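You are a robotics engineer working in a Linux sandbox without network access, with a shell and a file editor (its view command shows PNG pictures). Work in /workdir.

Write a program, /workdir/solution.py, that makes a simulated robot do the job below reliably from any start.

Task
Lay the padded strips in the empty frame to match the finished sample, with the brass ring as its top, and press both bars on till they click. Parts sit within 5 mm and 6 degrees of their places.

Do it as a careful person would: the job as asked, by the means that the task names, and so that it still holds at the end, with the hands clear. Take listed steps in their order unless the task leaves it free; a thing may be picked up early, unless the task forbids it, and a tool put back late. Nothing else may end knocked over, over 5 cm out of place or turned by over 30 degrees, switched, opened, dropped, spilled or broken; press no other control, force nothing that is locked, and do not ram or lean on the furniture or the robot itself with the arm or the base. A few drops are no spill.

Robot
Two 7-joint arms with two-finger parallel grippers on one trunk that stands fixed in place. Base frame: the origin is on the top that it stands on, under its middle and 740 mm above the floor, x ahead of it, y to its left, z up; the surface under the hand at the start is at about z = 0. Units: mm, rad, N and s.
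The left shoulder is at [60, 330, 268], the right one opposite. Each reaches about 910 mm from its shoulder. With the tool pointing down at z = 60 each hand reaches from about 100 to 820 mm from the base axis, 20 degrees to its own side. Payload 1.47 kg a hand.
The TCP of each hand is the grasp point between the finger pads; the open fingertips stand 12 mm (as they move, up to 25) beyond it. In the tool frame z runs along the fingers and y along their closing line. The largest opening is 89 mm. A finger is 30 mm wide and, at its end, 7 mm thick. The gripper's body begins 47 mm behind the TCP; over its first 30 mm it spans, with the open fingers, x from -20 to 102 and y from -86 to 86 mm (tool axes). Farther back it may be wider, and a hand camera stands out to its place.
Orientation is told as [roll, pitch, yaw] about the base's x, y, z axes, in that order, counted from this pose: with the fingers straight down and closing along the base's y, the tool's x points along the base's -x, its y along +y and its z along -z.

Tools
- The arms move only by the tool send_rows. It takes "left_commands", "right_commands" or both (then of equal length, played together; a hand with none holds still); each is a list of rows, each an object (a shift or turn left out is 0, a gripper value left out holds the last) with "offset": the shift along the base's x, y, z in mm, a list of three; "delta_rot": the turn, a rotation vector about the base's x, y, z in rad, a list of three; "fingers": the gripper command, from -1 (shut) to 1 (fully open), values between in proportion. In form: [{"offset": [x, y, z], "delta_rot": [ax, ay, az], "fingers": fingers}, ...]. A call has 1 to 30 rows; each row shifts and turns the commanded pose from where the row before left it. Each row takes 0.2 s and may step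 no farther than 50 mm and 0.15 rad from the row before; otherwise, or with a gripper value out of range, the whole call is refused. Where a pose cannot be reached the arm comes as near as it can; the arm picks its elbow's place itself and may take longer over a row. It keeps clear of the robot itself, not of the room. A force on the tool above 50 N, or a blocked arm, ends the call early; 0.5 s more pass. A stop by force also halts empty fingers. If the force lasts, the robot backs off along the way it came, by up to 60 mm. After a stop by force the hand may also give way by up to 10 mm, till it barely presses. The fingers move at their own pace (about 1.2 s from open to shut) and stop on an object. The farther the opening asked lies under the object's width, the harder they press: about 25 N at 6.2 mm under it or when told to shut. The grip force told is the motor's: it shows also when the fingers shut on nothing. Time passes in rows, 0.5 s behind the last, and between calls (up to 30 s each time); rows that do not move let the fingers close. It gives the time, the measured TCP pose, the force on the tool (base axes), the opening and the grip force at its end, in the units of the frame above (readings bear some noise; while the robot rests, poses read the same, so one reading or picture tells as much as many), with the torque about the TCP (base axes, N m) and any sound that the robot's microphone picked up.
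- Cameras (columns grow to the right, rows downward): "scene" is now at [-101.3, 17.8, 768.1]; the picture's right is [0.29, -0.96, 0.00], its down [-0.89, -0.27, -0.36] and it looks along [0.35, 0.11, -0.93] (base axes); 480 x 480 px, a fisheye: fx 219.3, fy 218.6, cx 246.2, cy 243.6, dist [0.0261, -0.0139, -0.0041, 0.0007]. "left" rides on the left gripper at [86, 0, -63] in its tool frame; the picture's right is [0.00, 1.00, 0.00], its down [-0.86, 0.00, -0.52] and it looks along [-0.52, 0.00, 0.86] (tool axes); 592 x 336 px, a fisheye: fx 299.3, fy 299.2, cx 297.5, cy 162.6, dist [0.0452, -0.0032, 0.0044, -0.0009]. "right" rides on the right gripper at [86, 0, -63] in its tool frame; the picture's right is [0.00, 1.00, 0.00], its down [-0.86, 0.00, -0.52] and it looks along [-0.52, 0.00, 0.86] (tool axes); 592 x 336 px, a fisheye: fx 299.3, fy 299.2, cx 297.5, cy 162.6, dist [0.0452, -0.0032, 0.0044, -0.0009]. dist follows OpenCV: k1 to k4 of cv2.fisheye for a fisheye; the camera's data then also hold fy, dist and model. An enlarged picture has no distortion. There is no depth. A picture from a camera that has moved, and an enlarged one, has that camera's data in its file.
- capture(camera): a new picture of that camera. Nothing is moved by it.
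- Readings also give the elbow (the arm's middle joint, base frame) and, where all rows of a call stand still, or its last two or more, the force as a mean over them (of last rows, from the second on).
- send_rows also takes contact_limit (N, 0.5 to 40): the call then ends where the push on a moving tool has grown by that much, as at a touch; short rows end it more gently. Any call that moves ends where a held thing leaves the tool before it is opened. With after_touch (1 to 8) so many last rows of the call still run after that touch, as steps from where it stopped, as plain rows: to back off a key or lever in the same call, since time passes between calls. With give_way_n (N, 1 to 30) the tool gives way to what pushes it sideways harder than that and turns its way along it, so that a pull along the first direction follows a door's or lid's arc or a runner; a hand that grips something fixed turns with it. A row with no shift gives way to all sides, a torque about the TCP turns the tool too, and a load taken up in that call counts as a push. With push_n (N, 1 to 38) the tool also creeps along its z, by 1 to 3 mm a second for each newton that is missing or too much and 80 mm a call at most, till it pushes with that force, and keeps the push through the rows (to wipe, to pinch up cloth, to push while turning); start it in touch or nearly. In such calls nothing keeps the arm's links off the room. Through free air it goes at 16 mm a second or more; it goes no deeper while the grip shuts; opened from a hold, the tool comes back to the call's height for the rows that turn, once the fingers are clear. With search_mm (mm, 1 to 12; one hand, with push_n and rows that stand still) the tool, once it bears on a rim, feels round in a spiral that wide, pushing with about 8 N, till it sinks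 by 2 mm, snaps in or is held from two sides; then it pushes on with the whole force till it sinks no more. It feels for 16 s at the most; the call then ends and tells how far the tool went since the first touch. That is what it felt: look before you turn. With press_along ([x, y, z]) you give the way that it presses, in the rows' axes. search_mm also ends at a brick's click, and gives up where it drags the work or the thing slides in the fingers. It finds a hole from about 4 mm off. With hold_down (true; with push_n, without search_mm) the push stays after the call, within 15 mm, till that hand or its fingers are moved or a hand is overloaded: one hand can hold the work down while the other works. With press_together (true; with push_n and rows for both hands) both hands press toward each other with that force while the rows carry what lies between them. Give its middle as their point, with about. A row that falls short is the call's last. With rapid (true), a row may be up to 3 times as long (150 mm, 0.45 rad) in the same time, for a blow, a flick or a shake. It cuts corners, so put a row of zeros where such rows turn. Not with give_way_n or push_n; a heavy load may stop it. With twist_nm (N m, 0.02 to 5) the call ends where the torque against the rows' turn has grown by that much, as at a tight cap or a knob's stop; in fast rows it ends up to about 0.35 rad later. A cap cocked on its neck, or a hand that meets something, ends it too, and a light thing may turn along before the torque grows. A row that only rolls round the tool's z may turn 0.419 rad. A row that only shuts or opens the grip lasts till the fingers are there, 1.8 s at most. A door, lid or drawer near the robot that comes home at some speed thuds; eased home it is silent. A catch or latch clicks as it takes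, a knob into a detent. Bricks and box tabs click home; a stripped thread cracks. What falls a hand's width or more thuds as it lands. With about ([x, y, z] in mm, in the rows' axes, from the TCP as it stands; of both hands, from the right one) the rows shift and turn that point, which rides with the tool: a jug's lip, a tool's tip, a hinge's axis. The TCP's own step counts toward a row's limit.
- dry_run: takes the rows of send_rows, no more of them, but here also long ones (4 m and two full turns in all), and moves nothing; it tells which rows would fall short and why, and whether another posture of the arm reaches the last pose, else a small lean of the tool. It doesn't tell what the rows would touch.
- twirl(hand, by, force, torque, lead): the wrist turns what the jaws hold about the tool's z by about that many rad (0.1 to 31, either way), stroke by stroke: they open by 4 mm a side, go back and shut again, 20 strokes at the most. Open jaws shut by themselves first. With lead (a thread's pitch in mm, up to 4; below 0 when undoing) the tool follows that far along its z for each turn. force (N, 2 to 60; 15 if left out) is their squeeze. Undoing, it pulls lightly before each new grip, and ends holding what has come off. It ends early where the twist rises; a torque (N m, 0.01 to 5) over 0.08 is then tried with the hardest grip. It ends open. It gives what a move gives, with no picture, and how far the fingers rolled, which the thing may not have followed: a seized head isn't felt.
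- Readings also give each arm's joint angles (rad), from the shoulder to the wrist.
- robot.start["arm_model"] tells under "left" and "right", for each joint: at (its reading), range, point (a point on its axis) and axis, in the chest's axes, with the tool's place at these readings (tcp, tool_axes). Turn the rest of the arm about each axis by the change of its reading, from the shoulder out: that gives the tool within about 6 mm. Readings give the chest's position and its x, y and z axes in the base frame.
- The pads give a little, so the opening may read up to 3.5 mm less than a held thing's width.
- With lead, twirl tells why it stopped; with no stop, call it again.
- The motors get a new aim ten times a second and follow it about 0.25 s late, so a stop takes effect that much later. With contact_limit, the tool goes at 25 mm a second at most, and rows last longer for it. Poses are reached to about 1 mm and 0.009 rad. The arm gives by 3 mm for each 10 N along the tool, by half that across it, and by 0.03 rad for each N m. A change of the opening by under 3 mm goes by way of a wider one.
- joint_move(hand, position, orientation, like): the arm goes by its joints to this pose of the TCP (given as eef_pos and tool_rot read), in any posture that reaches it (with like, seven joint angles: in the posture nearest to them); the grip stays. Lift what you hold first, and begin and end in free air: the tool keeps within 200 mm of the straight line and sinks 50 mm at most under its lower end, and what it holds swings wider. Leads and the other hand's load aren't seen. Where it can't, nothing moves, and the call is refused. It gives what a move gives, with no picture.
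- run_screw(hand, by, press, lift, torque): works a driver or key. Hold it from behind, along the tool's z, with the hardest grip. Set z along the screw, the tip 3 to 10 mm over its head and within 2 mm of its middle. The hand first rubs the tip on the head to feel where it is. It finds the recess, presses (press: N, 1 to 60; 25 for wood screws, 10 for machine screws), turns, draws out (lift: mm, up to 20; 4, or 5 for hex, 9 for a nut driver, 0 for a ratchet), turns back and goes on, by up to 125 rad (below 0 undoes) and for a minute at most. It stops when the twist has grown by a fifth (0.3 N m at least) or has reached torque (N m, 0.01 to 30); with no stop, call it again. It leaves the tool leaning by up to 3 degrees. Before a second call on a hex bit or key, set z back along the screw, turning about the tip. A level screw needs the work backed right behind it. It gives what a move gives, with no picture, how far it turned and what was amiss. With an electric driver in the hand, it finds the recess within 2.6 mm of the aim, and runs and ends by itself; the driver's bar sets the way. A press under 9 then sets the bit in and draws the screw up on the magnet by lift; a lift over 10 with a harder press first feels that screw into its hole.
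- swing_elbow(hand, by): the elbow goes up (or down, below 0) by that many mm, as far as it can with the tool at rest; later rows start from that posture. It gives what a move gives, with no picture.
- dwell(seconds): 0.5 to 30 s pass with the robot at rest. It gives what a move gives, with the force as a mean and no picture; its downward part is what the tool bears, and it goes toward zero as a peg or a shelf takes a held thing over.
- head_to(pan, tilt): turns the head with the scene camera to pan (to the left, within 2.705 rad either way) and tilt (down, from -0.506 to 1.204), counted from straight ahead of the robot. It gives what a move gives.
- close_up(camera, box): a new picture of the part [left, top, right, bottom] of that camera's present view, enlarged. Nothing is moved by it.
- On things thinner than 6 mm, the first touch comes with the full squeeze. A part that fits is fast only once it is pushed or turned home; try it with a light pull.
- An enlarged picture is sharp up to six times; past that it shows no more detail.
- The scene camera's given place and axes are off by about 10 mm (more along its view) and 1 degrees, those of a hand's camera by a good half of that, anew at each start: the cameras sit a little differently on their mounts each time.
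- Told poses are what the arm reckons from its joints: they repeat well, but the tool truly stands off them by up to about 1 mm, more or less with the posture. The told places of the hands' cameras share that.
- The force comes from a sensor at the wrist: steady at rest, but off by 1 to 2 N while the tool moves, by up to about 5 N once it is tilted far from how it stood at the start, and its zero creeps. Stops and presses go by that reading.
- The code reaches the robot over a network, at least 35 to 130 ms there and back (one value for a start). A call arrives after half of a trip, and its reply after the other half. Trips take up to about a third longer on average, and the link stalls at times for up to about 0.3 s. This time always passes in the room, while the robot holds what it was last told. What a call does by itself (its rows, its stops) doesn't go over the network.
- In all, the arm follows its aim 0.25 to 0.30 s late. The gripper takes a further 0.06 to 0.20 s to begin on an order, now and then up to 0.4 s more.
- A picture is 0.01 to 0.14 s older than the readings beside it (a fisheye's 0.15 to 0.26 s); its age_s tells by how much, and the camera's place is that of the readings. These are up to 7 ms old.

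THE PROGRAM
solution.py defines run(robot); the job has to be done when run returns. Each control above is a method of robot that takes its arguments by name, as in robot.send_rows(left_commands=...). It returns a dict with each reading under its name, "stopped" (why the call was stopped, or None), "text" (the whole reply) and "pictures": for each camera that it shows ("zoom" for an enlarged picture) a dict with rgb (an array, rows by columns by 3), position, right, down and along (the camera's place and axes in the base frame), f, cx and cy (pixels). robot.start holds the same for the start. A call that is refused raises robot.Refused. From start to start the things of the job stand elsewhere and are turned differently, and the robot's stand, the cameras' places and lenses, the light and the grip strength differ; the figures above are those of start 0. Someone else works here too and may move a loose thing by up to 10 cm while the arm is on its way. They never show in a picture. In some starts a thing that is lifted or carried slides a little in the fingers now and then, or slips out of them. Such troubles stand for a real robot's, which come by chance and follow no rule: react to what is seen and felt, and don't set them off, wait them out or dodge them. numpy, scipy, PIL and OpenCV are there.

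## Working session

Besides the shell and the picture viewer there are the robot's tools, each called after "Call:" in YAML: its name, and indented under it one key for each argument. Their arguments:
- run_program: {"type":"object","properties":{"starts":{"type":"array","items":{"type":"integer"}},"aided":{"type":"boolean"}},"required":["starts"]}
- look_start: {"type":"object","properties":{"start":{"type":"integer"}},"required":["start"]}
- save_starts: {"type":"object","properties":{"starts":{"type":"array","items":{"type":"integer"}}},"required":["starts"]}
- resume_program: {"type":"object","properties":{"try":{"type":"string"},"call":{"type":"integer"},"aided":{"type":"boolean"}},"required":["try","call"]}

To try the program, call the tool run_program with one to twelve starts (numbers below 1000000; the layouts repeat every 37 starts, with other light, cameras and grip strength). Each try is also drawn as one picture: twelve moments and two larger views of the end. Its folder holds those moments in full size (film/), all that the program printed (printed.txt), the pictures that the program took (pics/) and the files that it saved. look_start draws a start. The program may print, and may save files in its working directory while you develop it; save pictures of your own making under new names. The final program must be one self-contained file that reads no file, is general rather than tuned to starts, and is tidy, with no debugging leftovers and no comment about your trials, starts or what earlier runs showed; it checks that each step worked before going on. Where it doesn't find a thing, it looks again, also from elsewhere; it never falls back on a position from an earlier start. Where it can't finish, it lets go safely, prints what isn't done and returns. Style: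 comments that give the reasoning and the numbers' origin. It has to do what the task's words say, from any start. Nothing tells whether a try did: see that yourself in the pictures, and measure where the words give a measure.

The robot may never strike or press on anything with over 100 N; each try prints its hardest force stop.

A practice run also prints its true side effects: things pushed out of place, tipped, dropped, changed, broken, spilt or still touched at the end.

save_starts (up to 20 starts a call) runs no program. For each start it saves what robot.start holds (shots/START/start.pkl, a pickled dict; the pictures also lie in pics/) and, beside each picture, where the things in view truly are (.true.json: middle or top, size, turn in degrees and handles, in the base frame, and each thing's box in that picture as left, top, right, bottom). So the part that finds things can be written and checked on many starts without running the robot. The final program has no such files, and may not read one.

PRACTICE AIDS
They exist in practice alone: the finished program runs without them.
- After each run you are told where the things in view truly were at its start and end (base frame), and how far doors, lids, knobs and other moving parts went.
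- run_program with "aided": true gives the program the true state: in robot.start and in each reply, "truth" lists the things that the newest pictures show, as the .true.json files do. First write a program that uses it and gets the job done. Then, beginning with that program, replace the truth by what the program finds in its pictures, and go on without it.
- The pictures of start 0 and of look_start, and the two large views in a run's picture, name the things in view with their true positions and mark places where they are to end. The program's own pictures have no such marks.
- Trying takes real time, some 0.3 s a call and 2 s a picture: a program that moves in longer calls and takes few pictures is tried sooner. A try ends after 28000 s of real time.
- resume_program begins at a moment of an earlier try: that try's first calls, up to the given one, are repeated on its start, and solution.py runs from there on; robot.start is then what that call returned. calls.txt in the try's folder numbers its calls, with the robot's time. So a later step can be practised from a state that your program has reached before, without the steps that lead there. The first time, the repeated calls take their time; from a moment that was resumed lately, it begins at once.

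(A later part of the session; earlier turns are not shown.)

```bash
cd /workdir && cat src/d_chart.py
```

```text
@dataclass
class Blob:
    """A patch of one colour on a chart, taken as a rectangle."""
    pose: Pose
    length: float
    cut: bool     # it runs into ground that wasn't seen, so it may be longer
    view: View


class Chart:
    """Views laid flat at the height of the parts' tops and classed by colour."""

    CELL, HEIGHT = 2.5, 16.0

    def __init__(self, views, low, high):
        xs, ys = (np.arange(a, b, self.CELL) for a, b in zip(low, high))
        self.points = np.stack([*np.meshgrid(xs, ys, indexing="ij"),
                                np.full((len(xs), len(ys)), self.HEIGHT)], -1)
        self.views, self.source = views, np.zeros(self.points.shape[:2], int)
        colour, best = np.zeros(self.points.shape, np.float32), np.full(self.source.shape, np.inf)
        for i, view in enumerate(views):
            uv = view.project(self.points)
            off_middle = np.linalg.norm(uv / view.clear.shape[::-1] - 0.5, axis=-1)
            take = view.shows(uv) & (off_middle < best)
            colour[take], best[take] = sample(view.colour, uv)[take], off_middle[take]
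            self.source[take] = i
        self.seen = best < np.inf
        # Shadows are taken out by the brightness of the wood within about 50 mm.
        wood = (classify(colour)["wood"] > 0.9) * self.seen.astype(np.float32)
        colour[..., 2] -= (cv2.GaussianBlur(wood * colour[..., 2], (0, 0), 20)
                           / (cv2.GaussianBlur(wood, (0, 0), 20) + 0.02))
        self.like = {name: like * self.seen for name, like in classify(colour).items()}
        # Pale cloth differs from felt and walls only in being a narrow, brighter thing.
        light = np.where(self.seen, colour[..., 2], 1).astype(np.float32)
        brighter = cv2.morphologyEx(light, cv2.MORPH_TOPHAT, self.disc(20)) > 0.1
        # White and cream pass into each other with the light; their lengths tell them apart.
        self.like["white"] = self.like["cream"] = (self.like["white"] + self.like["cream"]) * brighter

    def disc(self, radius):
        return cv2.getStructuringElement(cv2.MORPH_ELLIPSE, (2 * int(radius / self.CELL) + 1,) * 2)

    def within(self, pose, half, margin=0.0):
        return box_distance(pose.inv()(self.points)[..., :2], -half[:2], half[:2]) < margin

    def blobs(self, colour, allowed):
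        """The patches of that colour in the allowed cells that are large enough for a part."""
        mask = ((self.like[colour] > 0.4) & allowed).astype(np.uint8)
        # Where two colours meet, their blend makes a thin line of a third; opening drops it.
        mask = cv2.morphologyEx(cv2.medianBlur(mask, 3), cv2.MORPH_OPEN, self.disc(5))
        count, label = cv2.connectedComponents(mask)
        rim = cv2.dilate((~self.seen).astype(np.uint8), self.disc(6)) > 0
        found = []
        for cells in (np.argwhere(label == i) for i in range(1, count)):
            while len(cells) * self.CELL ** 2 > 300:
                xy = self.points[tuple(cells.T)][:, :2].astype(np.float32)
                own = np.ones(len(xy), bool)
                if min(cv2.minAreaRect(xy)[1]) > 65:
                    own = self.fullest_band(xy)
                (x, y), (a, b), angle = cv2.minAreaRect(xy[own])
                pose = Pose.flat(x, y, self.HEIGHT, np.radians(angle + 90 * (b > a)))
                view = self.views[np.bincount(self.source[tuple(cells[own].T)]).argmax()]
                # Seen at a slant, a part's end face adds to its length.
                sight = pose.inv()(view.pose.p)
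                length = max(a, b) - 0.6 * HIGH * abs(sight[0] / sight[2])
                if own.sum() * self.CELL ** 2 > 300:
                    found.append(Blob(pose, length, rim[tuple(cells[own].T)].sum() > 5, view))
                cells = cells[~own]
        return found

    @staticmethod
    def fullest_band(xy):
        """Of parts that touch, the longest: the points in the fullest straight band of 40 mm."""
        bands = []
        for angle in np.arange(0, np.pi, 0.05):
            across = xy @ (np.cos(angle), np.sin(angle))
            middles = np.arange(across.min(), across.max(), 4)
            bands.append(max(np.abs(across - middles[:, None]) < 20, key=np.sum))
        return max(bands, key=np.sum)

    def find_frame(self):
        """The brown square with the brass ring outside one side; its y points to the ring."""
        brown = self.like["brown"] - 0.3 * self.seen.astype(np.float32)
        grid = np.arange(-130, 130.1, self.CELL)
        grid = np.stack([*np.meshgrid(grid, grid, indexing="ij"), np.zeros((len(grid),) * 2)], -1)
        best = (0.35, None)
        for yaw in np.arange(0, np.pi / 2, 0.045):
            out = np.abs(np.abs(grid @ turn(Z, yaw)).max(-1) - (INNER + OUTER) / 2)
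            kernel = (out < 7) / (out < 7).sum() - 0.5 * ((out > 12) & (out < 20)) / (out < 8).sum()
            match = cv2.filter2D(brown, -1, kernel, borderType=cv2.BORDER_CONSTANT)
            if match.max() > best[0]:
                best = (match.max(), Pose.flat(*self.points.reshape(-1, 3)[match.argmax(), :2], 0, yaw))
        if best[1] is None:
            return None
        turns = [best[1] @ Pose.flat(0, 0, 0, k * np.pi / 2) for k in range(4)]
        brass = [self.like["yellow"][self.within(t @ Pose(Y * RING), np.array([16, 16]))].sum()
                 for t in turns]
        return turns[np.argmax(brass)], max(brass) > 2 * sorted(brass)[-2] + 8

    def find_walls(self):
        """Whatever borders the table behind and at its sides, as three boxes."""
        wood = cv2.morphologyEx((self.like["wood"] > 0.3).astype(np.uint8), cv2.MORPH_OPEN,
                                self.disc(18))
        # Nearer the robot a wooden floor shows beside the table, so only its far half counts.
        top = (wood > 0) & (self.points[..., 0] > 480)
        xy = self.points[top][:, :2].astype(np.float32)
        yaw = (np.radians(cv2.minAreaRect(xy)[2]) + np.pi / 4) % (np.pi / 2) - np.pi / 4
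        table = Pose.flat(0, 0, 0, yaw)
        x, y = (xy @ table.R[:2, :2]).T
        far, right, left = np.percentile(x, 99), *np.percentile(y, (0.3, 99.7))
        return [(table, (far, -3e3, -1e3), (3e3, 3e3, 3e3)),
                (table, (-3e3, -3e3, -1e3), (3e3, right, 3e3)),
                (table, (250, left, -1e3), (3e3, 3e3, 3e3))]


def frame_edges(view, frame, reach, covered=()):
    """Matches the rails' upper edges that stand out against what lies beyond them.

    Their lower edges are left out, as shadows blur those; so are the sides that a bar covers.
    """
    # Brown is redder than the line on which wood, felt and trays lie, and darker than wood.
    redness = view.colour[..., 0] + 0.65 * view.colour[..., 1]
    odds = np.clip((redness - 0.06) / 0.018 - 3 * (view.colour[..., 2] + 0.25), -30, 30)
    like = ((redness < 0.33) / (1 + np.exp(-odds))).astype(np.float32)
    eye, rows = frame.inv()(view.pose.p), []
    for out in (X, -X, Y, -Y):
        along = np.cross(Z, out)
        for t in np.arange(-88, 89, 4):
            by_peg_or_ring = out[1] and (abs(abs(t) - PEG_ALONG) < 7 or abs(t) < 19)
            if by_peg_or_ring or out[1] in covered:
                continue
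            if eye @ out < OUTER:
                rows.append((OUTER * out + t * along + RAIL * Z, along, -out))
            if eye @ out > INNER:
                rows.append((INNER * out + t * along + RAIL * Z, along, out))
    return Edges(view, like, frame, *np.array(rows).transpose(1, 0, 2),
                 max(2.0, reach * view.pixels_per_mm(frame.p)))


def slid(frame, by):
    return frame @ Pose.flat(by[0], by[1], 0, by[2])


def fit_frame(view, guess, covered=()):
    """The frame's pose from one view, or None unless rails that run both ways bear it out."""
    x = np.zeros(3)
    for reach in (7, 3, 1.5):
        match = frame_edges(view, slid(guess, x), reach, covered)
        if len(match.points) < 25:
            return None
        x = solve(lambda y: match.misses(slid(guess, y)), x, (4, 4, 0.04))
    close = match.points[np.abs(match.misses(slid(guess, x))) < 1.2]
    on_sides = np.abs(close[:, 0]) > 90
    if min(on_sides.sum(), (~on_sides).sum()) < 12 or len(close) < 0.4 * len(match.tried):
        return None
    return slid(guess, x)


def fit_mount(views, guess):
    """A hand camera's true place and the frame's pose, from views of the frame from all round.

    An error in the mount turns with the hand while the frame stays, which tells the two apart.
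    Gives None unless all views agree, as they won't if the frame was moved between them.
    """
    x = np.zeros(9)
    for reach in (12, 8, 5, 2.5, 1.5):
        for view in views:
            view.pose = view.told.nudged(x[:6])
        matches = [frame_edges(view, slid(guess, x[6:]), reach) for view in views]
        if min(len(m.points) for m in matches) < 15:
            return None
        x = solve(lambda y: np.concatenate([m.misses(slid(guess, y[6:]), m.view.told.nudged(y[:6]))
                                            for m in matches]),
                  x, (8, 8, 8, 0.02, 0.02, 0.02, 20, 20, 0.1), rounds=4, noise=0.3)
    frame = slid(guess, x[6:])
    agree = min(m.support(frame, m.view.told.nudged(x[:6])) for m in matches) > 0.5
    return (x[:6], frame) if agree else None


# ---------------------------------------------------------------------------- the sample

def cabin():
    """The log cabin's 17 places as (round, x, y, length, runs along x), in laying order.

    Each round is an L of a short and a long strip; they go round the middle on alternate
    corners. The order works from the corner at (+x, -y) to the opposite one, so that each
    piece can be slid toward +x and -y against others or the rails.
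    """
    inward, outward = [], []
    for k in range(4):
        side, off = SQUARE + 2 * WIDE * k, (SQUARE + WIDE) / 2 + WIDE * k
        inward = [(2 * k + 1, WIDE / 2, -off, side + WIDE, True),
                  (2 * k + 1, off, 0, side, False)] + inward
        outward += [(2 * k + 2, -off, -WIDE / 2, side + WIDE, False),
                    (2 * k + 2, 0, off, side + 2 * WIDE, True)]
    return inward + [(0, 0, 0, SQUARE, True)] + outward


# The eight ways in which that pattern can lie in a square: turned and mirrored.
LAYS = [turn(Z, k * np.pi / 2).round() @ mirror
        for mirror in (np.eye(3), np.array([[0, -1, 0], [-1, 0, 0], [0, 0, 1]])) for k in range(4)]


def find_sample(view):
    """The pixel around which the most cloth colours lie close together."""
    like = classify(view.colour)
    size = int(130 * view.f[0] / 950)
    strong = [c for c in CLOTHS if c not in ("white", "cream")]
    spread = sum(np.sqrt(cv2.blur(((like[c] > 0.6) * view.clear).astype(np.float32), (size, size))
                         .clip(0, 0.1)) for c in strong)
    spread = cv2.GaussianBlur(spread, (0, 0), size / 4)
    return np.array(np.unravel_index(spread.argmax(), spread.shape)[::-1], float)


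def read_sample(view):
    """From an enlarged picture: the sample's pose, how its pattern lies, each round's colour."""
    points, rounds = [], []
    for n, x, y, length, along_x in cabin():
        for t, s in itertools.product(np.arange(5, length - 4, 11) - length / 2, (-6, 0, 6)):
            points.append((x + t, y + s, 0) if along_x else (x + s, y + t, 0))
            rounds.append(n)
    # The bars hide the outer half of the outermost strips.
    keep = np.abs(points).max(1) < 85
    points, rounds = np.array(points)[keep], np.array(rounds)[keep]
    members = np.eye(9)[rounds].T / np.bincount(rounds)[:, None]
    smooth = cv2.GaussianBlur(view.colour * np.float32([1, 1, 0.5]), (0, 0), 2)
    # It leans back on its easel and faces the robot, its middle about 135 mm up.
    ray = view.pose.R @ (*(find_sample(view) - view.centre) / view.f, 1)
    start = Pose(view.pose.p + ray * (135 - view.pose.p[2]) / ray[2],
                 turn(Y, 0.45) @ np.array([-Y, Z, -X]).T)
    steps = np.array([10, 10, 40, 0.1, 0.1, 0.03])

    def unevenness(x, lay):
        colours = sample(smooth, view.project(start.nudged(x * steps)(points @ lay.T)))
        return (members @ (colours - (members @ colours)[rounds]) ** 2).sum() + 1e-3 * x[2:] @ x[2:]

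    # A pattern and its mirror image have the same colours, so four lays are tried here.
    tries = [(np.array([a, b, 0, 0, 0, 0]), k) for k in range(4)
             for a, b in itertools.product(np.arange(-3.5, 3.6, 0.7), repeat=2)]
    x, k = min(tries, key=lambda t: unevenness(t[0], LAYS[t[1]]))
    best = minimize(unevenness, x, (LAYS[k],), "Powell", options={"xtol": 0.02, "ftol": 1e-3})
    pose = start.nudged(best.x * steps)
    colours = members @ sample(view.colour, view.project(pose(points @ LAYS[k].T)))
    # Leaning toward the light, the sample is brighter or darker than the table as a whole.
    colours[:, 2] += np.mean([c[2] for c in CLOTHS.values()]) - colours[:, 2].mean()
    cost = np.array([colour_cost(colours, known) for known in CLOTHS.values()]).T
    names = [list(CLOTHS)[i] for i in linear_sum_assignment(cost)[1]]

    def seam_darkness(lay):
        """Where each round's two strips would meet, how much darker it is than just beside."""
        dark = []
        for n, x, y, length, along_x in cabin():
            if 0 < n < 8 and not along_x:
                end = y + length / 2 * (1 if n % 2 == 0 else -1)
                grid = box_points((x - 5, end - 5, 0), (x + 5, end + 5, 0), 11)[::11]
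                light = sample(view.colour, view.project(pose(grid @ lay.T)))[:, 2]
                light = light.reshape(11, 11).mean(0)
                dark.append(np.median(light) - light.min())
        return np.median(dark)

    lay = max((LAYS[k], LAYS[k + 4]), key=seam_darkness)
    return (pose, lay, names) if best.fun < 0.15 else None
```

```bash
cd /workdir && sed -n 1,380p src/e_job.py
```

```text
# ---------------------------------------------------------------------------- the job

DEPTH = 5.5       # how far the tips reach down a strip's sides; it drops that far when let go
ASIDE = 3.5       # how far off its place a strip is lowered: more than all errors together
OVERRUN = 0.4     # how far past its place it is slid, which closes up the ones before it
TIPPED = 0.95     # a strip on its side falls onto its backing from atan(9 / 10) = 0.73 rad on
HOVER = 112.0     # from this height the hand's camera sees all four rails
TOP = FLOOR + HIGH


@dataclass
class Grasp:
    arm: Arm
    tool: Pose
    held: Pose      # the part in the tool's axes
    width: float
    direct: bool    # held like this, the part can go straight to its place


def upright(pose):
    return pose.R[2, 2] > 0.75


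def load_of(part, held):
    """A held part as balls in the tool's axes."""
    radius = part.half[2] + 2
    ends = held([(radius - 2 - part.half[0], 0, 0), (part.half[0] + 2 - radius, 0, 0)])
    return chain(*ends, radius)


def lifted(tool, by):
    """Drawn back along the fingers."""
    return tool.shifted(-by * tool.R[:, 2])


class Job:
    def __init__(self, robot):
        self.robot, self.readings, self.furniture = robot, dict(robot.start), []
        self.arms = [Arm(robot, hand, self.readings, self.furniture) for hand in HANDS]
        self.arms[0].other, self.arms[1].other = self.arms[::-1]
        self.scene_mount = np.zeros(6)
        self.frame = self.sample = self.lay = self.chart = self.holding = None
        self.parts = []

    # ------------------------------------------------------------------------ finding things

    def scene(self, box=None):
        if box is None:
            return View(self.robot.capture(camera="scene")["pictures"]["scene"], self.scene_mount)
        reply = self.robot.close_up(camera="scene", box=[int(np.clip(v, 0, 480)) for v in box])
        return View(reply["pictures"]["zoom"], self.scene_mount)

    def block_sample(self, view):
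        view.block_box(self.sample, (-130, -150, -50), (130, 150, 20))

    def read_the_sample(self):
        """Looks up the pattern, enlarged so that its seams show."""
        for pan in (0.0, 0.3, -0.3):
            # At this tilt the picture's middle rows hold the whole table and the easel.
            self.robot.head_to(pan=pan, tilt=1.1)
            self.robot.dwell(seconds=0.5)
            u, v = find_sample(self.scene())
            found = read_sample(self.scene((u - 45, v - 45, u + 45, v + 45)))
            if found:
                break
        else:
            raise Trouble("the sample can't be made out")
        if pan:
            self.robot.head_to(pan=0.0, tilt=1.1)
            self.robot.dwell(seconds=0.5)
        self.sample, self.lay, colours = found
        for n, x, y, length, along_x in cabin():
            along = self.lay @ (X if along_x else Y)
            slot = Pose(self.lay @ (x, y, FLOOR + HIGH / 2), np.array([along, np.cross(Z, along), Z]).T)
            self.parts.append(Part(colours[n], (length, WIDE if n else SQUARE, HIGH), slot))
        for side in (1, -1):
            self.parts.append(Part("brown", BAR, Pose((0, side * PEG_ACROSS, RAIL + BAR[2] / 2))))

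    def survey(self):
        """Charts the table from the scene camera, with both arms out of the way."""
        for arm in self.arms:
            arm.park()
        views = [self.scene(box) for box in ((50, 135, 260, 345), (146, 120, 346, 320),
                                             (232, 135, 442, 345))]
        body = np.vstack([POLE] + [arm.body() for arm in self.arms])
        for view in views:
            view.block_balls(body[:, :3], body[:, 3] + 8)
            self.block_sample(view)
        self.chart = Chart(views, (-40, -1020), (820, 1020))
        # The easel: the leaning sample with all behind it, and the ledge that it stands on.
        foot = Pose.flat(*self.sample.p[:2], 0, np.arctan2(*self.sample.R[1::-1, 0]))
        self.furniture[:] = self.chart.find_walls() + [
            (self.sample, (-118, -125, -200), (118, 145, 8)), (foot, (-105, -75, 0), (105, 150, 35))]

    def calibrate(self, arm):
        """Finds the hand camera's true place, and with it the frame's; then feels for the felt."""
        for _ in range(3):
            bearing = np.arctan2(*(self.frame.p - arm.shoulder)[1::-1])
            views, turns = [], (0.5, 1.7, 2.9, 4.1, 5.5)
            for k, psi in enumerate(turns):
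                z = (215, 150)[k % 2]
                # The camera's axis leans 0.55 rad back toward the tool from 86 mm beside it.
                poses = [Pose.flat(*self.frame.p[:2], z, bearing + psi + more)
                         @ Pose(X * (86 - 0.42 * (z + 50)), DOWN) for more in (0, 0.25, -0.25)]
                poses = [p.shifted(-back * turn(Z, bearing) @ X) for back in (0, 50, 100) for p in poses]
                good = np.flatnonzero(arm.feasible(poses, arm.opening)[1] > 10)
                if len(good):
                    arm.travel(poses[good[0]])
                    views.append(arm.look())
                    if len(views) == 1:
                        self.spot_frame(views[0])
            found = len(views) >= 3 and fit_mount(views, self.frame)
            if found:
                arm.mount, self.frame = found
                break
            self.survey()
            self.spot_frame(self.chart)
        else:
            raise Trouble(f"the {arm.hand} hand's views of the frame don't agree")
        R = turn(Z, np.arctan2(-arm.pose.R[0, 1], arm.pose.R[1, 1]) - 0.3) @ DOWN
        poses = [Pose(self.frame.p + (FLOOR + fingertip(0)) * Z + back * turn(Z, bearing) @ X, R)
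                 for back in (0, -60, 60)]
        good = np.flatnonzero(arm.feasible(poses, 0)[1] > 5)
        if len(good):
            touch = poses[good[0]]
            arm.travel(lifted(touch, 70))
            arm.move(lifted(touch, 14), opening=0)
            arm.grip(0)
            if not arm.feel(lifted(touch, -4), 2.5):
                arm.tip_error = np.clip(arm.pose.p[2] - touch.p[2], -2.5, 2.5)
            arm.move(lifted(touch, 90), opening=34)

    def spot_frame(self, source):
        """Finds the frame roughly in a chart or a view, wherever it lies there."""
        if isinstance(source, View):
            self.block_sample(source)
            source = Chart([source], self.frame.p[:2] - 260, self.frame.p[:2] + 260)
        found = source.find_frame()
        if found is None:
            return False
        frame, ring_seen = found
        if not ring_seen:
            if self.frame is None:
                return False
            quarters = np.round(wrap(self.frame.yaw - frame.yaw) / (np.pi / 2))
            frame = slid(frame, (0, 0, quarters * np.pi / 2))
        self.frame = frame
        return True

    def check_frame(self, arm, view):
        """Measures the frame anew: sliding strips in shifts it, and someone may have moved it."""
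        covered = [np.sign(p.slot.p[1]) for p in self.parts if p.is_bar and p.done]
        found = fit_frame(view, self.frame, covered)
        if found is None:
            poses = [arm.pose.shifted((0, 0, up)) for up in (120, 70)]
            for pose, gap in zip(poses, arm.feasible(poses, arm.opening)[1]):
                if gap > 5:
                    arm.move(pose)
                    self.spot_frame(arm.look())
                    break
            return False
        self.frame = found
        return True

    def blobs(self, chart, colour):
        """The chart's patches of a colour that may be loose parts."""
        allowed = np.ones(chart.seen.shape, bool)
        for pose, low, high in self.furniture:
            allowed &= box_distance(pose.inv()(chart.points), low, high) > 5
        if colour == "brown":
            allowed &= ~chart.within(self.frame, np.array([OUTER, OUTER]), 9)
        if colour == "yellow":
            allowed &= ~chart.within(self.frame @ Pose(Y * RING), np.array([17, 17]))
        for part in self.parts:
            if part.done and part.colour == colour:
                allowed &= ~chart.within(self.frame @ part.slot, part.half, 7)
        return chart.blobs(colour, allowed)

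    def assign(self, chart, parts):
        """Gives these parts the chart's patches that suit their lengths and are no other's."""
        for colour in {part.colour for part in parts}:
            wanted = [part for part in parts if part.colour == colour]
            others = [p for p in self.parts if p.colour == colour and p.pose and p not in wanted]
            blobs = [b for b in self.blobs(chart, colour)
                     if all(p.done or np.linalg.norm((p.pose.p - b.pose.p)[:2]) > 28 for p in others)]
            cost = np.full((len(wanted), len(blobs) + len(wanted)), 30.0)
            for (i, part), (j, blob) in itertools.product(enumerate(wanted), enumerate(blobs)):
                short = part.size[0] - blob.length
                cost[i, j] = 12 + short / 10 if blob.cut and short > 12 else abs(short)
            for i, j in zip(*linear_sum_assignment(cost)):
                if j < len(blobs):
                    wanted[i].pose = Pose(blobs[j].pose.p * (1, 1, 0) + 13 * Z, blobs[j].pose.R)

    def resurvey(self):
        """Finds all loose parts anew; those out of the scene camera's sight keep their places."""
        self.survey()
        loose = [p for p in self.parts if not p.done and (
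            p.pose is None or self.chart.seen[self.chart.within(Pose(p.pose.p), p.half)].all())]
        for part in loose:
            part.pose = None
        self.assign(self.chart, loose)

    def search(self, part):
        """Looks with the hands where the scene camera can't, then over all the rest."""
        unseen = np.where(self.chart.seen, 0.02, 1.0) * (self.chart.points[..., 0] > 20)
        for pose, low, high in self.furniture:
            unseen *= box_distance(pose.inv()(self.chart.points), low, high) > 0
        body = np.vstack([POLE[:2]] + [arm.column[:1] for arm in self.arms])
        unseen *= ball_gaps(np.dstack([self.chart.points, 0 * unseen])[:, :, None], body) > 25
        unseen *= self.chart.within(Pose(self.frame.p * Y), np.array([900, 700]))
        for _ in range(14):
            worth = cv2.GaussianBlur(unseen, (0, 0), 80 / Chart.CELL)
            target = self.chart.points.reshape(-1, 3)[worth.argmax()]
            unseen[self.chart.within(Pose(target), np.array([40, 40]))] = 0
            try:
                view = self.look_at(target)
            except Trouble:
                continue
            self.block_sample(view)
            missing = [p for p in self.parts if not p.done and p.pose is None]
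            self.assign(Chart([view], target[:2] - 280, target[:2] + 280), missing)
            if part.pose:
                return
            near = self.chart.within(Pose(target), np.array([120, 120]), 100)
            unseen[near & view.shows(view.project(self.chart.points))] = 0
        raise Trouble(f"{part} is nowhere to be seen")

    def look_at(self, target):
        """A wide view of a place from whichever hand gets there soonest."""
        poses = [Pose.flat(*target[:2], 250, yaw) @ Pose(X * back, DOWN)
                 for back in (-40, -110, -170) for yaw in np.arange(0, 2 * np.pi, np.pi / 6)]
        ways = []
        for arm in self.arms:
            q, gaps = arm.feasible(poses, arm.opening)
            ways += [(np.abs(q[i] - arm.q).max() / 4 + i // 12, arm.hand, i, arm)
                     for i in np.flatnonzero(gaps > 15)]
        if not ways:
            raise Trouble(f"no hand can look at {target.round()}")
        *_, i, arm = min(ways)
        arm.travel(poses[i])
        return arm.look()

    @staticmethod
    def fit_lying(views, part, pose, spread, **options):
        """The best fit among the ways that a part can lie at the flat pose."""
        # With each way goes how readily it is believed: most parts lie upright.
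        ways = [(1.0, np.eye(3)), (0.92, turn(X, np.pi / 2)), (0.92, turn(X, -np.pi / 2)),
                (0.85, turn(X, np.pi))]
        if part.size[0] < 60:
            ways += [(0.8, turn(Y, np.pi / 2)), (0.8, turn(Y, -np.pi / 2))]
        if part.size[0] < 40:
            # So short a piece shows its direction poorly.
            ways = [(belief, turn(Z, k * np.pi / 4) @ R) for belief, R in ways for k in range(4)]
        best = (-1, None)
        for belief, R in ways:
            if best[0] < 0.85 * belief:
                guess = part.resting(*pose.p[:2], turn(Z, pose.yaw) @ R, pose.p[2] - HIGH / 2)
                fit = fit_part(views, part, guess, spread, **options)
                best = max(best, (belief * fit.score, fit), key=lambda b: b[0])
        return best[1]

    def locate(self, part, view):
        """Finds the part in a hand's view near where it was last seen, telling it by its length."""
        self.block_sample(view)
        around, eye = part.pose.p[:2], view.pose.p
        blobs = self.blobs(Chart([view], around - 240, around + 240), part.colour)
        twin = [p for p in self.parts if p.colour == part.colour and p is not part and not p.done]
        for blob in sorted(blobs, key=lambda b: np.linalg.norm(b.pose.p[:2] - around)):
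            short = part.size[0] - blob.length
            if short < -60 or (short > 35 and not blob.cut):
                continue
            # Its middle is half-way up a tray's step, or else it fell on the strips in the frame.
            in_frame = np.abs(self.frame.inv()(blob.pose.p)[:2]).max() < OUTER
            guesses = [Pose(eye + (blob.pose.p - eye) * (eye[2] - z - 3) / (eye[2] - Chart.HEIGHT)
                            - 3 * Z, blob.pose.R) for z in (13, 33)[:1 + in_frame]]
            fit = max((self.fit_lying([view], part, guess, (8, 4, 3, 0.06, 0.05, 0.2), stretch=0.1)
                       for guess in guesses), key=lambda f: f.score)
            note("locate", part, fit.pose, blob=blob.length, length=fit.length, o=fit.outline, e=fit.ends, f=fit.faces)
            if fit.score > 0.35 and abs(fit.length - part.size[0]) < 10:
                part.pose = fit.pose
                return True
            if twin and twin[0].pose and abs(fit.length - twin[0].size[0]) < 10 and fit.score > 0.35:
                if np.linalg.norm(twin[0].pose.p - fit.pose.p) > 40:
                    # The two of this colour were taken for each other from afar.
                    part.pose, twin[0].pose = twin[0].pose, fit.pose
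            elif blob.cut and short > 0 and np.linalg.norm(blob.pose.p[:2] - around) > 25:
                part.pose = guesses[0]
        return False

    # ------------------------------------------------------------------------ taking and moving

    def slot_tools(self, part, held):
        """The tool's poses with the part in its place, either way round."""
        return [self.frame @ part.slot @ Pose(R=turn(Z, a)) @ held.inv() for a in (0, np.pi)]

    def overlooks(self, tool):
        """Poses turned like tool whose camera stands just inside the frame's nearest rail."""
        R = turn(Z, np.arctan2(-tool.R[0, 1], tool.R[1, 1])) @ DOWN
        middle = self.frame.p + 32 * R[:, 0] + HOVER * Z
        toward = (tool.p - middle) * (1, 1, 0)
        return [Pose(middle + share * toward, R) for share in (0, 0.4, 0.8)]

    def way_in(self, arm, part, held):
        """A pose to look at the frame from and the pose that lays the part, or None."""
        ways = []
        for tool in self.slot_tools(part, held):
            poses = [tool, lifted(tool, 40)] + self.overlooks(tool)
            q, gaps = arm.feasible(poses, part.size[1] + 8, np.zeros((0, 4)))
            for i in (2, 3, 4):
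                if min(gaps[0], gaps[1], gaps[i] - 5) > 0:
                    cost = np.abs(q[i] - arm.q).max() + i + max(0, 25 - gaps[0]) / 10
                    ways.append((cost, poses[i], tool))
        return min(ways, key=lambda way: way[0])[1:] if ways else None

    def best_grasp(self, part, pose=None):
        """The best way to take the part as it lies, from above and across its narrow way."""
        pose = pose or part.pose
        up = np.abs(pose.R[2]).argmax()
        # A part that isn't upright is taken by its face and backing, so that it can be tipped.
        closings = [2] if up != 2 else [1, 0] if part.size[0] == part.size[1] else [1]
        options = []
        for closing, flip in itertools.product(closings, (1, -1)):
            z, y = pose.R[:, up] * np.sign(pose.R[2, up]), flip * pose.R[:, closing]
            top = Pose(pose.p + z * part.half[up], np.array([np.cross(y, z), y, z]).T)
            half, width = part.half[3 - up - closing], part.size[closing]
            depth = DEPTH if upright(pose) else 7.0
            # The camera sees 68 mm along a held part on its own side; the end must show.
            best = min(0, 68 - half) if not part.is_bar else 0
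            offsets = {best, *(s * max(0, half - 14) for s in (-1, -0.6, -0.3, 0.3, 0.6, 1))}
            for offset, lean in itertools.product(offsets, (0, 0.3, -0.3, 0.6, -0.6)):
                tips = top @ Pose((offset, 0, -depth), turn(Y, lean) @ DOWN)
                plain = lean == 0 and best - 0.31 * half <= offset <= best + (half < 50) * 0.31 * half
                options.append((lifted(tips, fingertip(width)), width, plain and upright(pose),
                                abs(offset - best) / 15 + abs(lean) * 10))
        near = [(p.pose, -p.half, p.half) for p in self.parts if p.pose and p is not part]
        hand = hand_balls(options[0][1] + 12)
        balls = np.array([np.column_stack([o[0](hand[:, :3]), hand[:, 3]]) for o in options])
        crowding = np.maximum(0, 4 - box_gaps(balls, near)) * 2
        crowding += 100 * ((balls[..., 2] - balls[..., 3]).min(1) < 2)
        ranked = []
        for arm in self.arms:
            tools = [o[0] for o in options]
            q, gaps = arm.feasible(tools + [lifted(t, 45) for t in tools], options[0][1] + 12,
                                   np.zeros((0, 4)))
            gaps = gaps.reshape(2, -1).min(0)
            for i in np.flatnonzero(gaps > 0):
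                cost = (options[i][3] + crowding[i] + max(0, 20 - gaps[i]) / 5
                        + np.abs(q[i] - arm.q).max() + 2 * (arm.pose.p[2] > 800))
                ranked.append((cost, arm, *options[i][:3]))
        best = (60, None)
        for cost, arm, tool, width, plain in sorted(ranked, key=lambda r: r[0]):
            if cost >= best[0]:
                break
            held = tool.inv() @ pose
            direct = plain and self.way_in(arm, part, held) is not None
            if cost + 25 * (not direct) < best[0]:
                best = (cost + 25 * (not direct),
                        Grasp(arm, lifted(tool, arm.tip_error), held.shifted(Z * arm.tip_error),
                              width, direct))
        if best[1] is None:
            raise Trouble(f"no hand can get at {part}")
        return best[1]

    def side_view(self, grasp, opposite=None):
        """A view from above and beside the grasp, which with the one from above gives the height."""
        arm = grasp.arm
        R = turn(Z, np.arctan2(-grasp.tool.R[0, 1], grasp.tool.R[1, 1])) @ DOWN
        middle = Pose(grasp.tool(grasp.held.p) * (1, 1, 0), R)
        sides = (1, -1) if opposite is None else [-np.sign(middle.inv()(opposite.pose.p)[1])] * 2
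        poses = [middle @ Pose((x, s * y, -z)) for z in (140, 220) for x, y in
                 ((10, 105), (10, 75), (60, 90), (-40, 90), (0, 40), (70, 0), (-30, 0)) for s in sides]
        q, gaps = arm.feasible(poses, arm.opening)
        cost = np.arange(len(poses)) // 2 + np.abs(q - arm.q)[:, :6].max(1) + 100 * (gaps < 10)
        if cost.min() > 100:
            return self.look_at(middle.p)
        arm.travel(poses[cost.argmin()])
        return arm.look()
```

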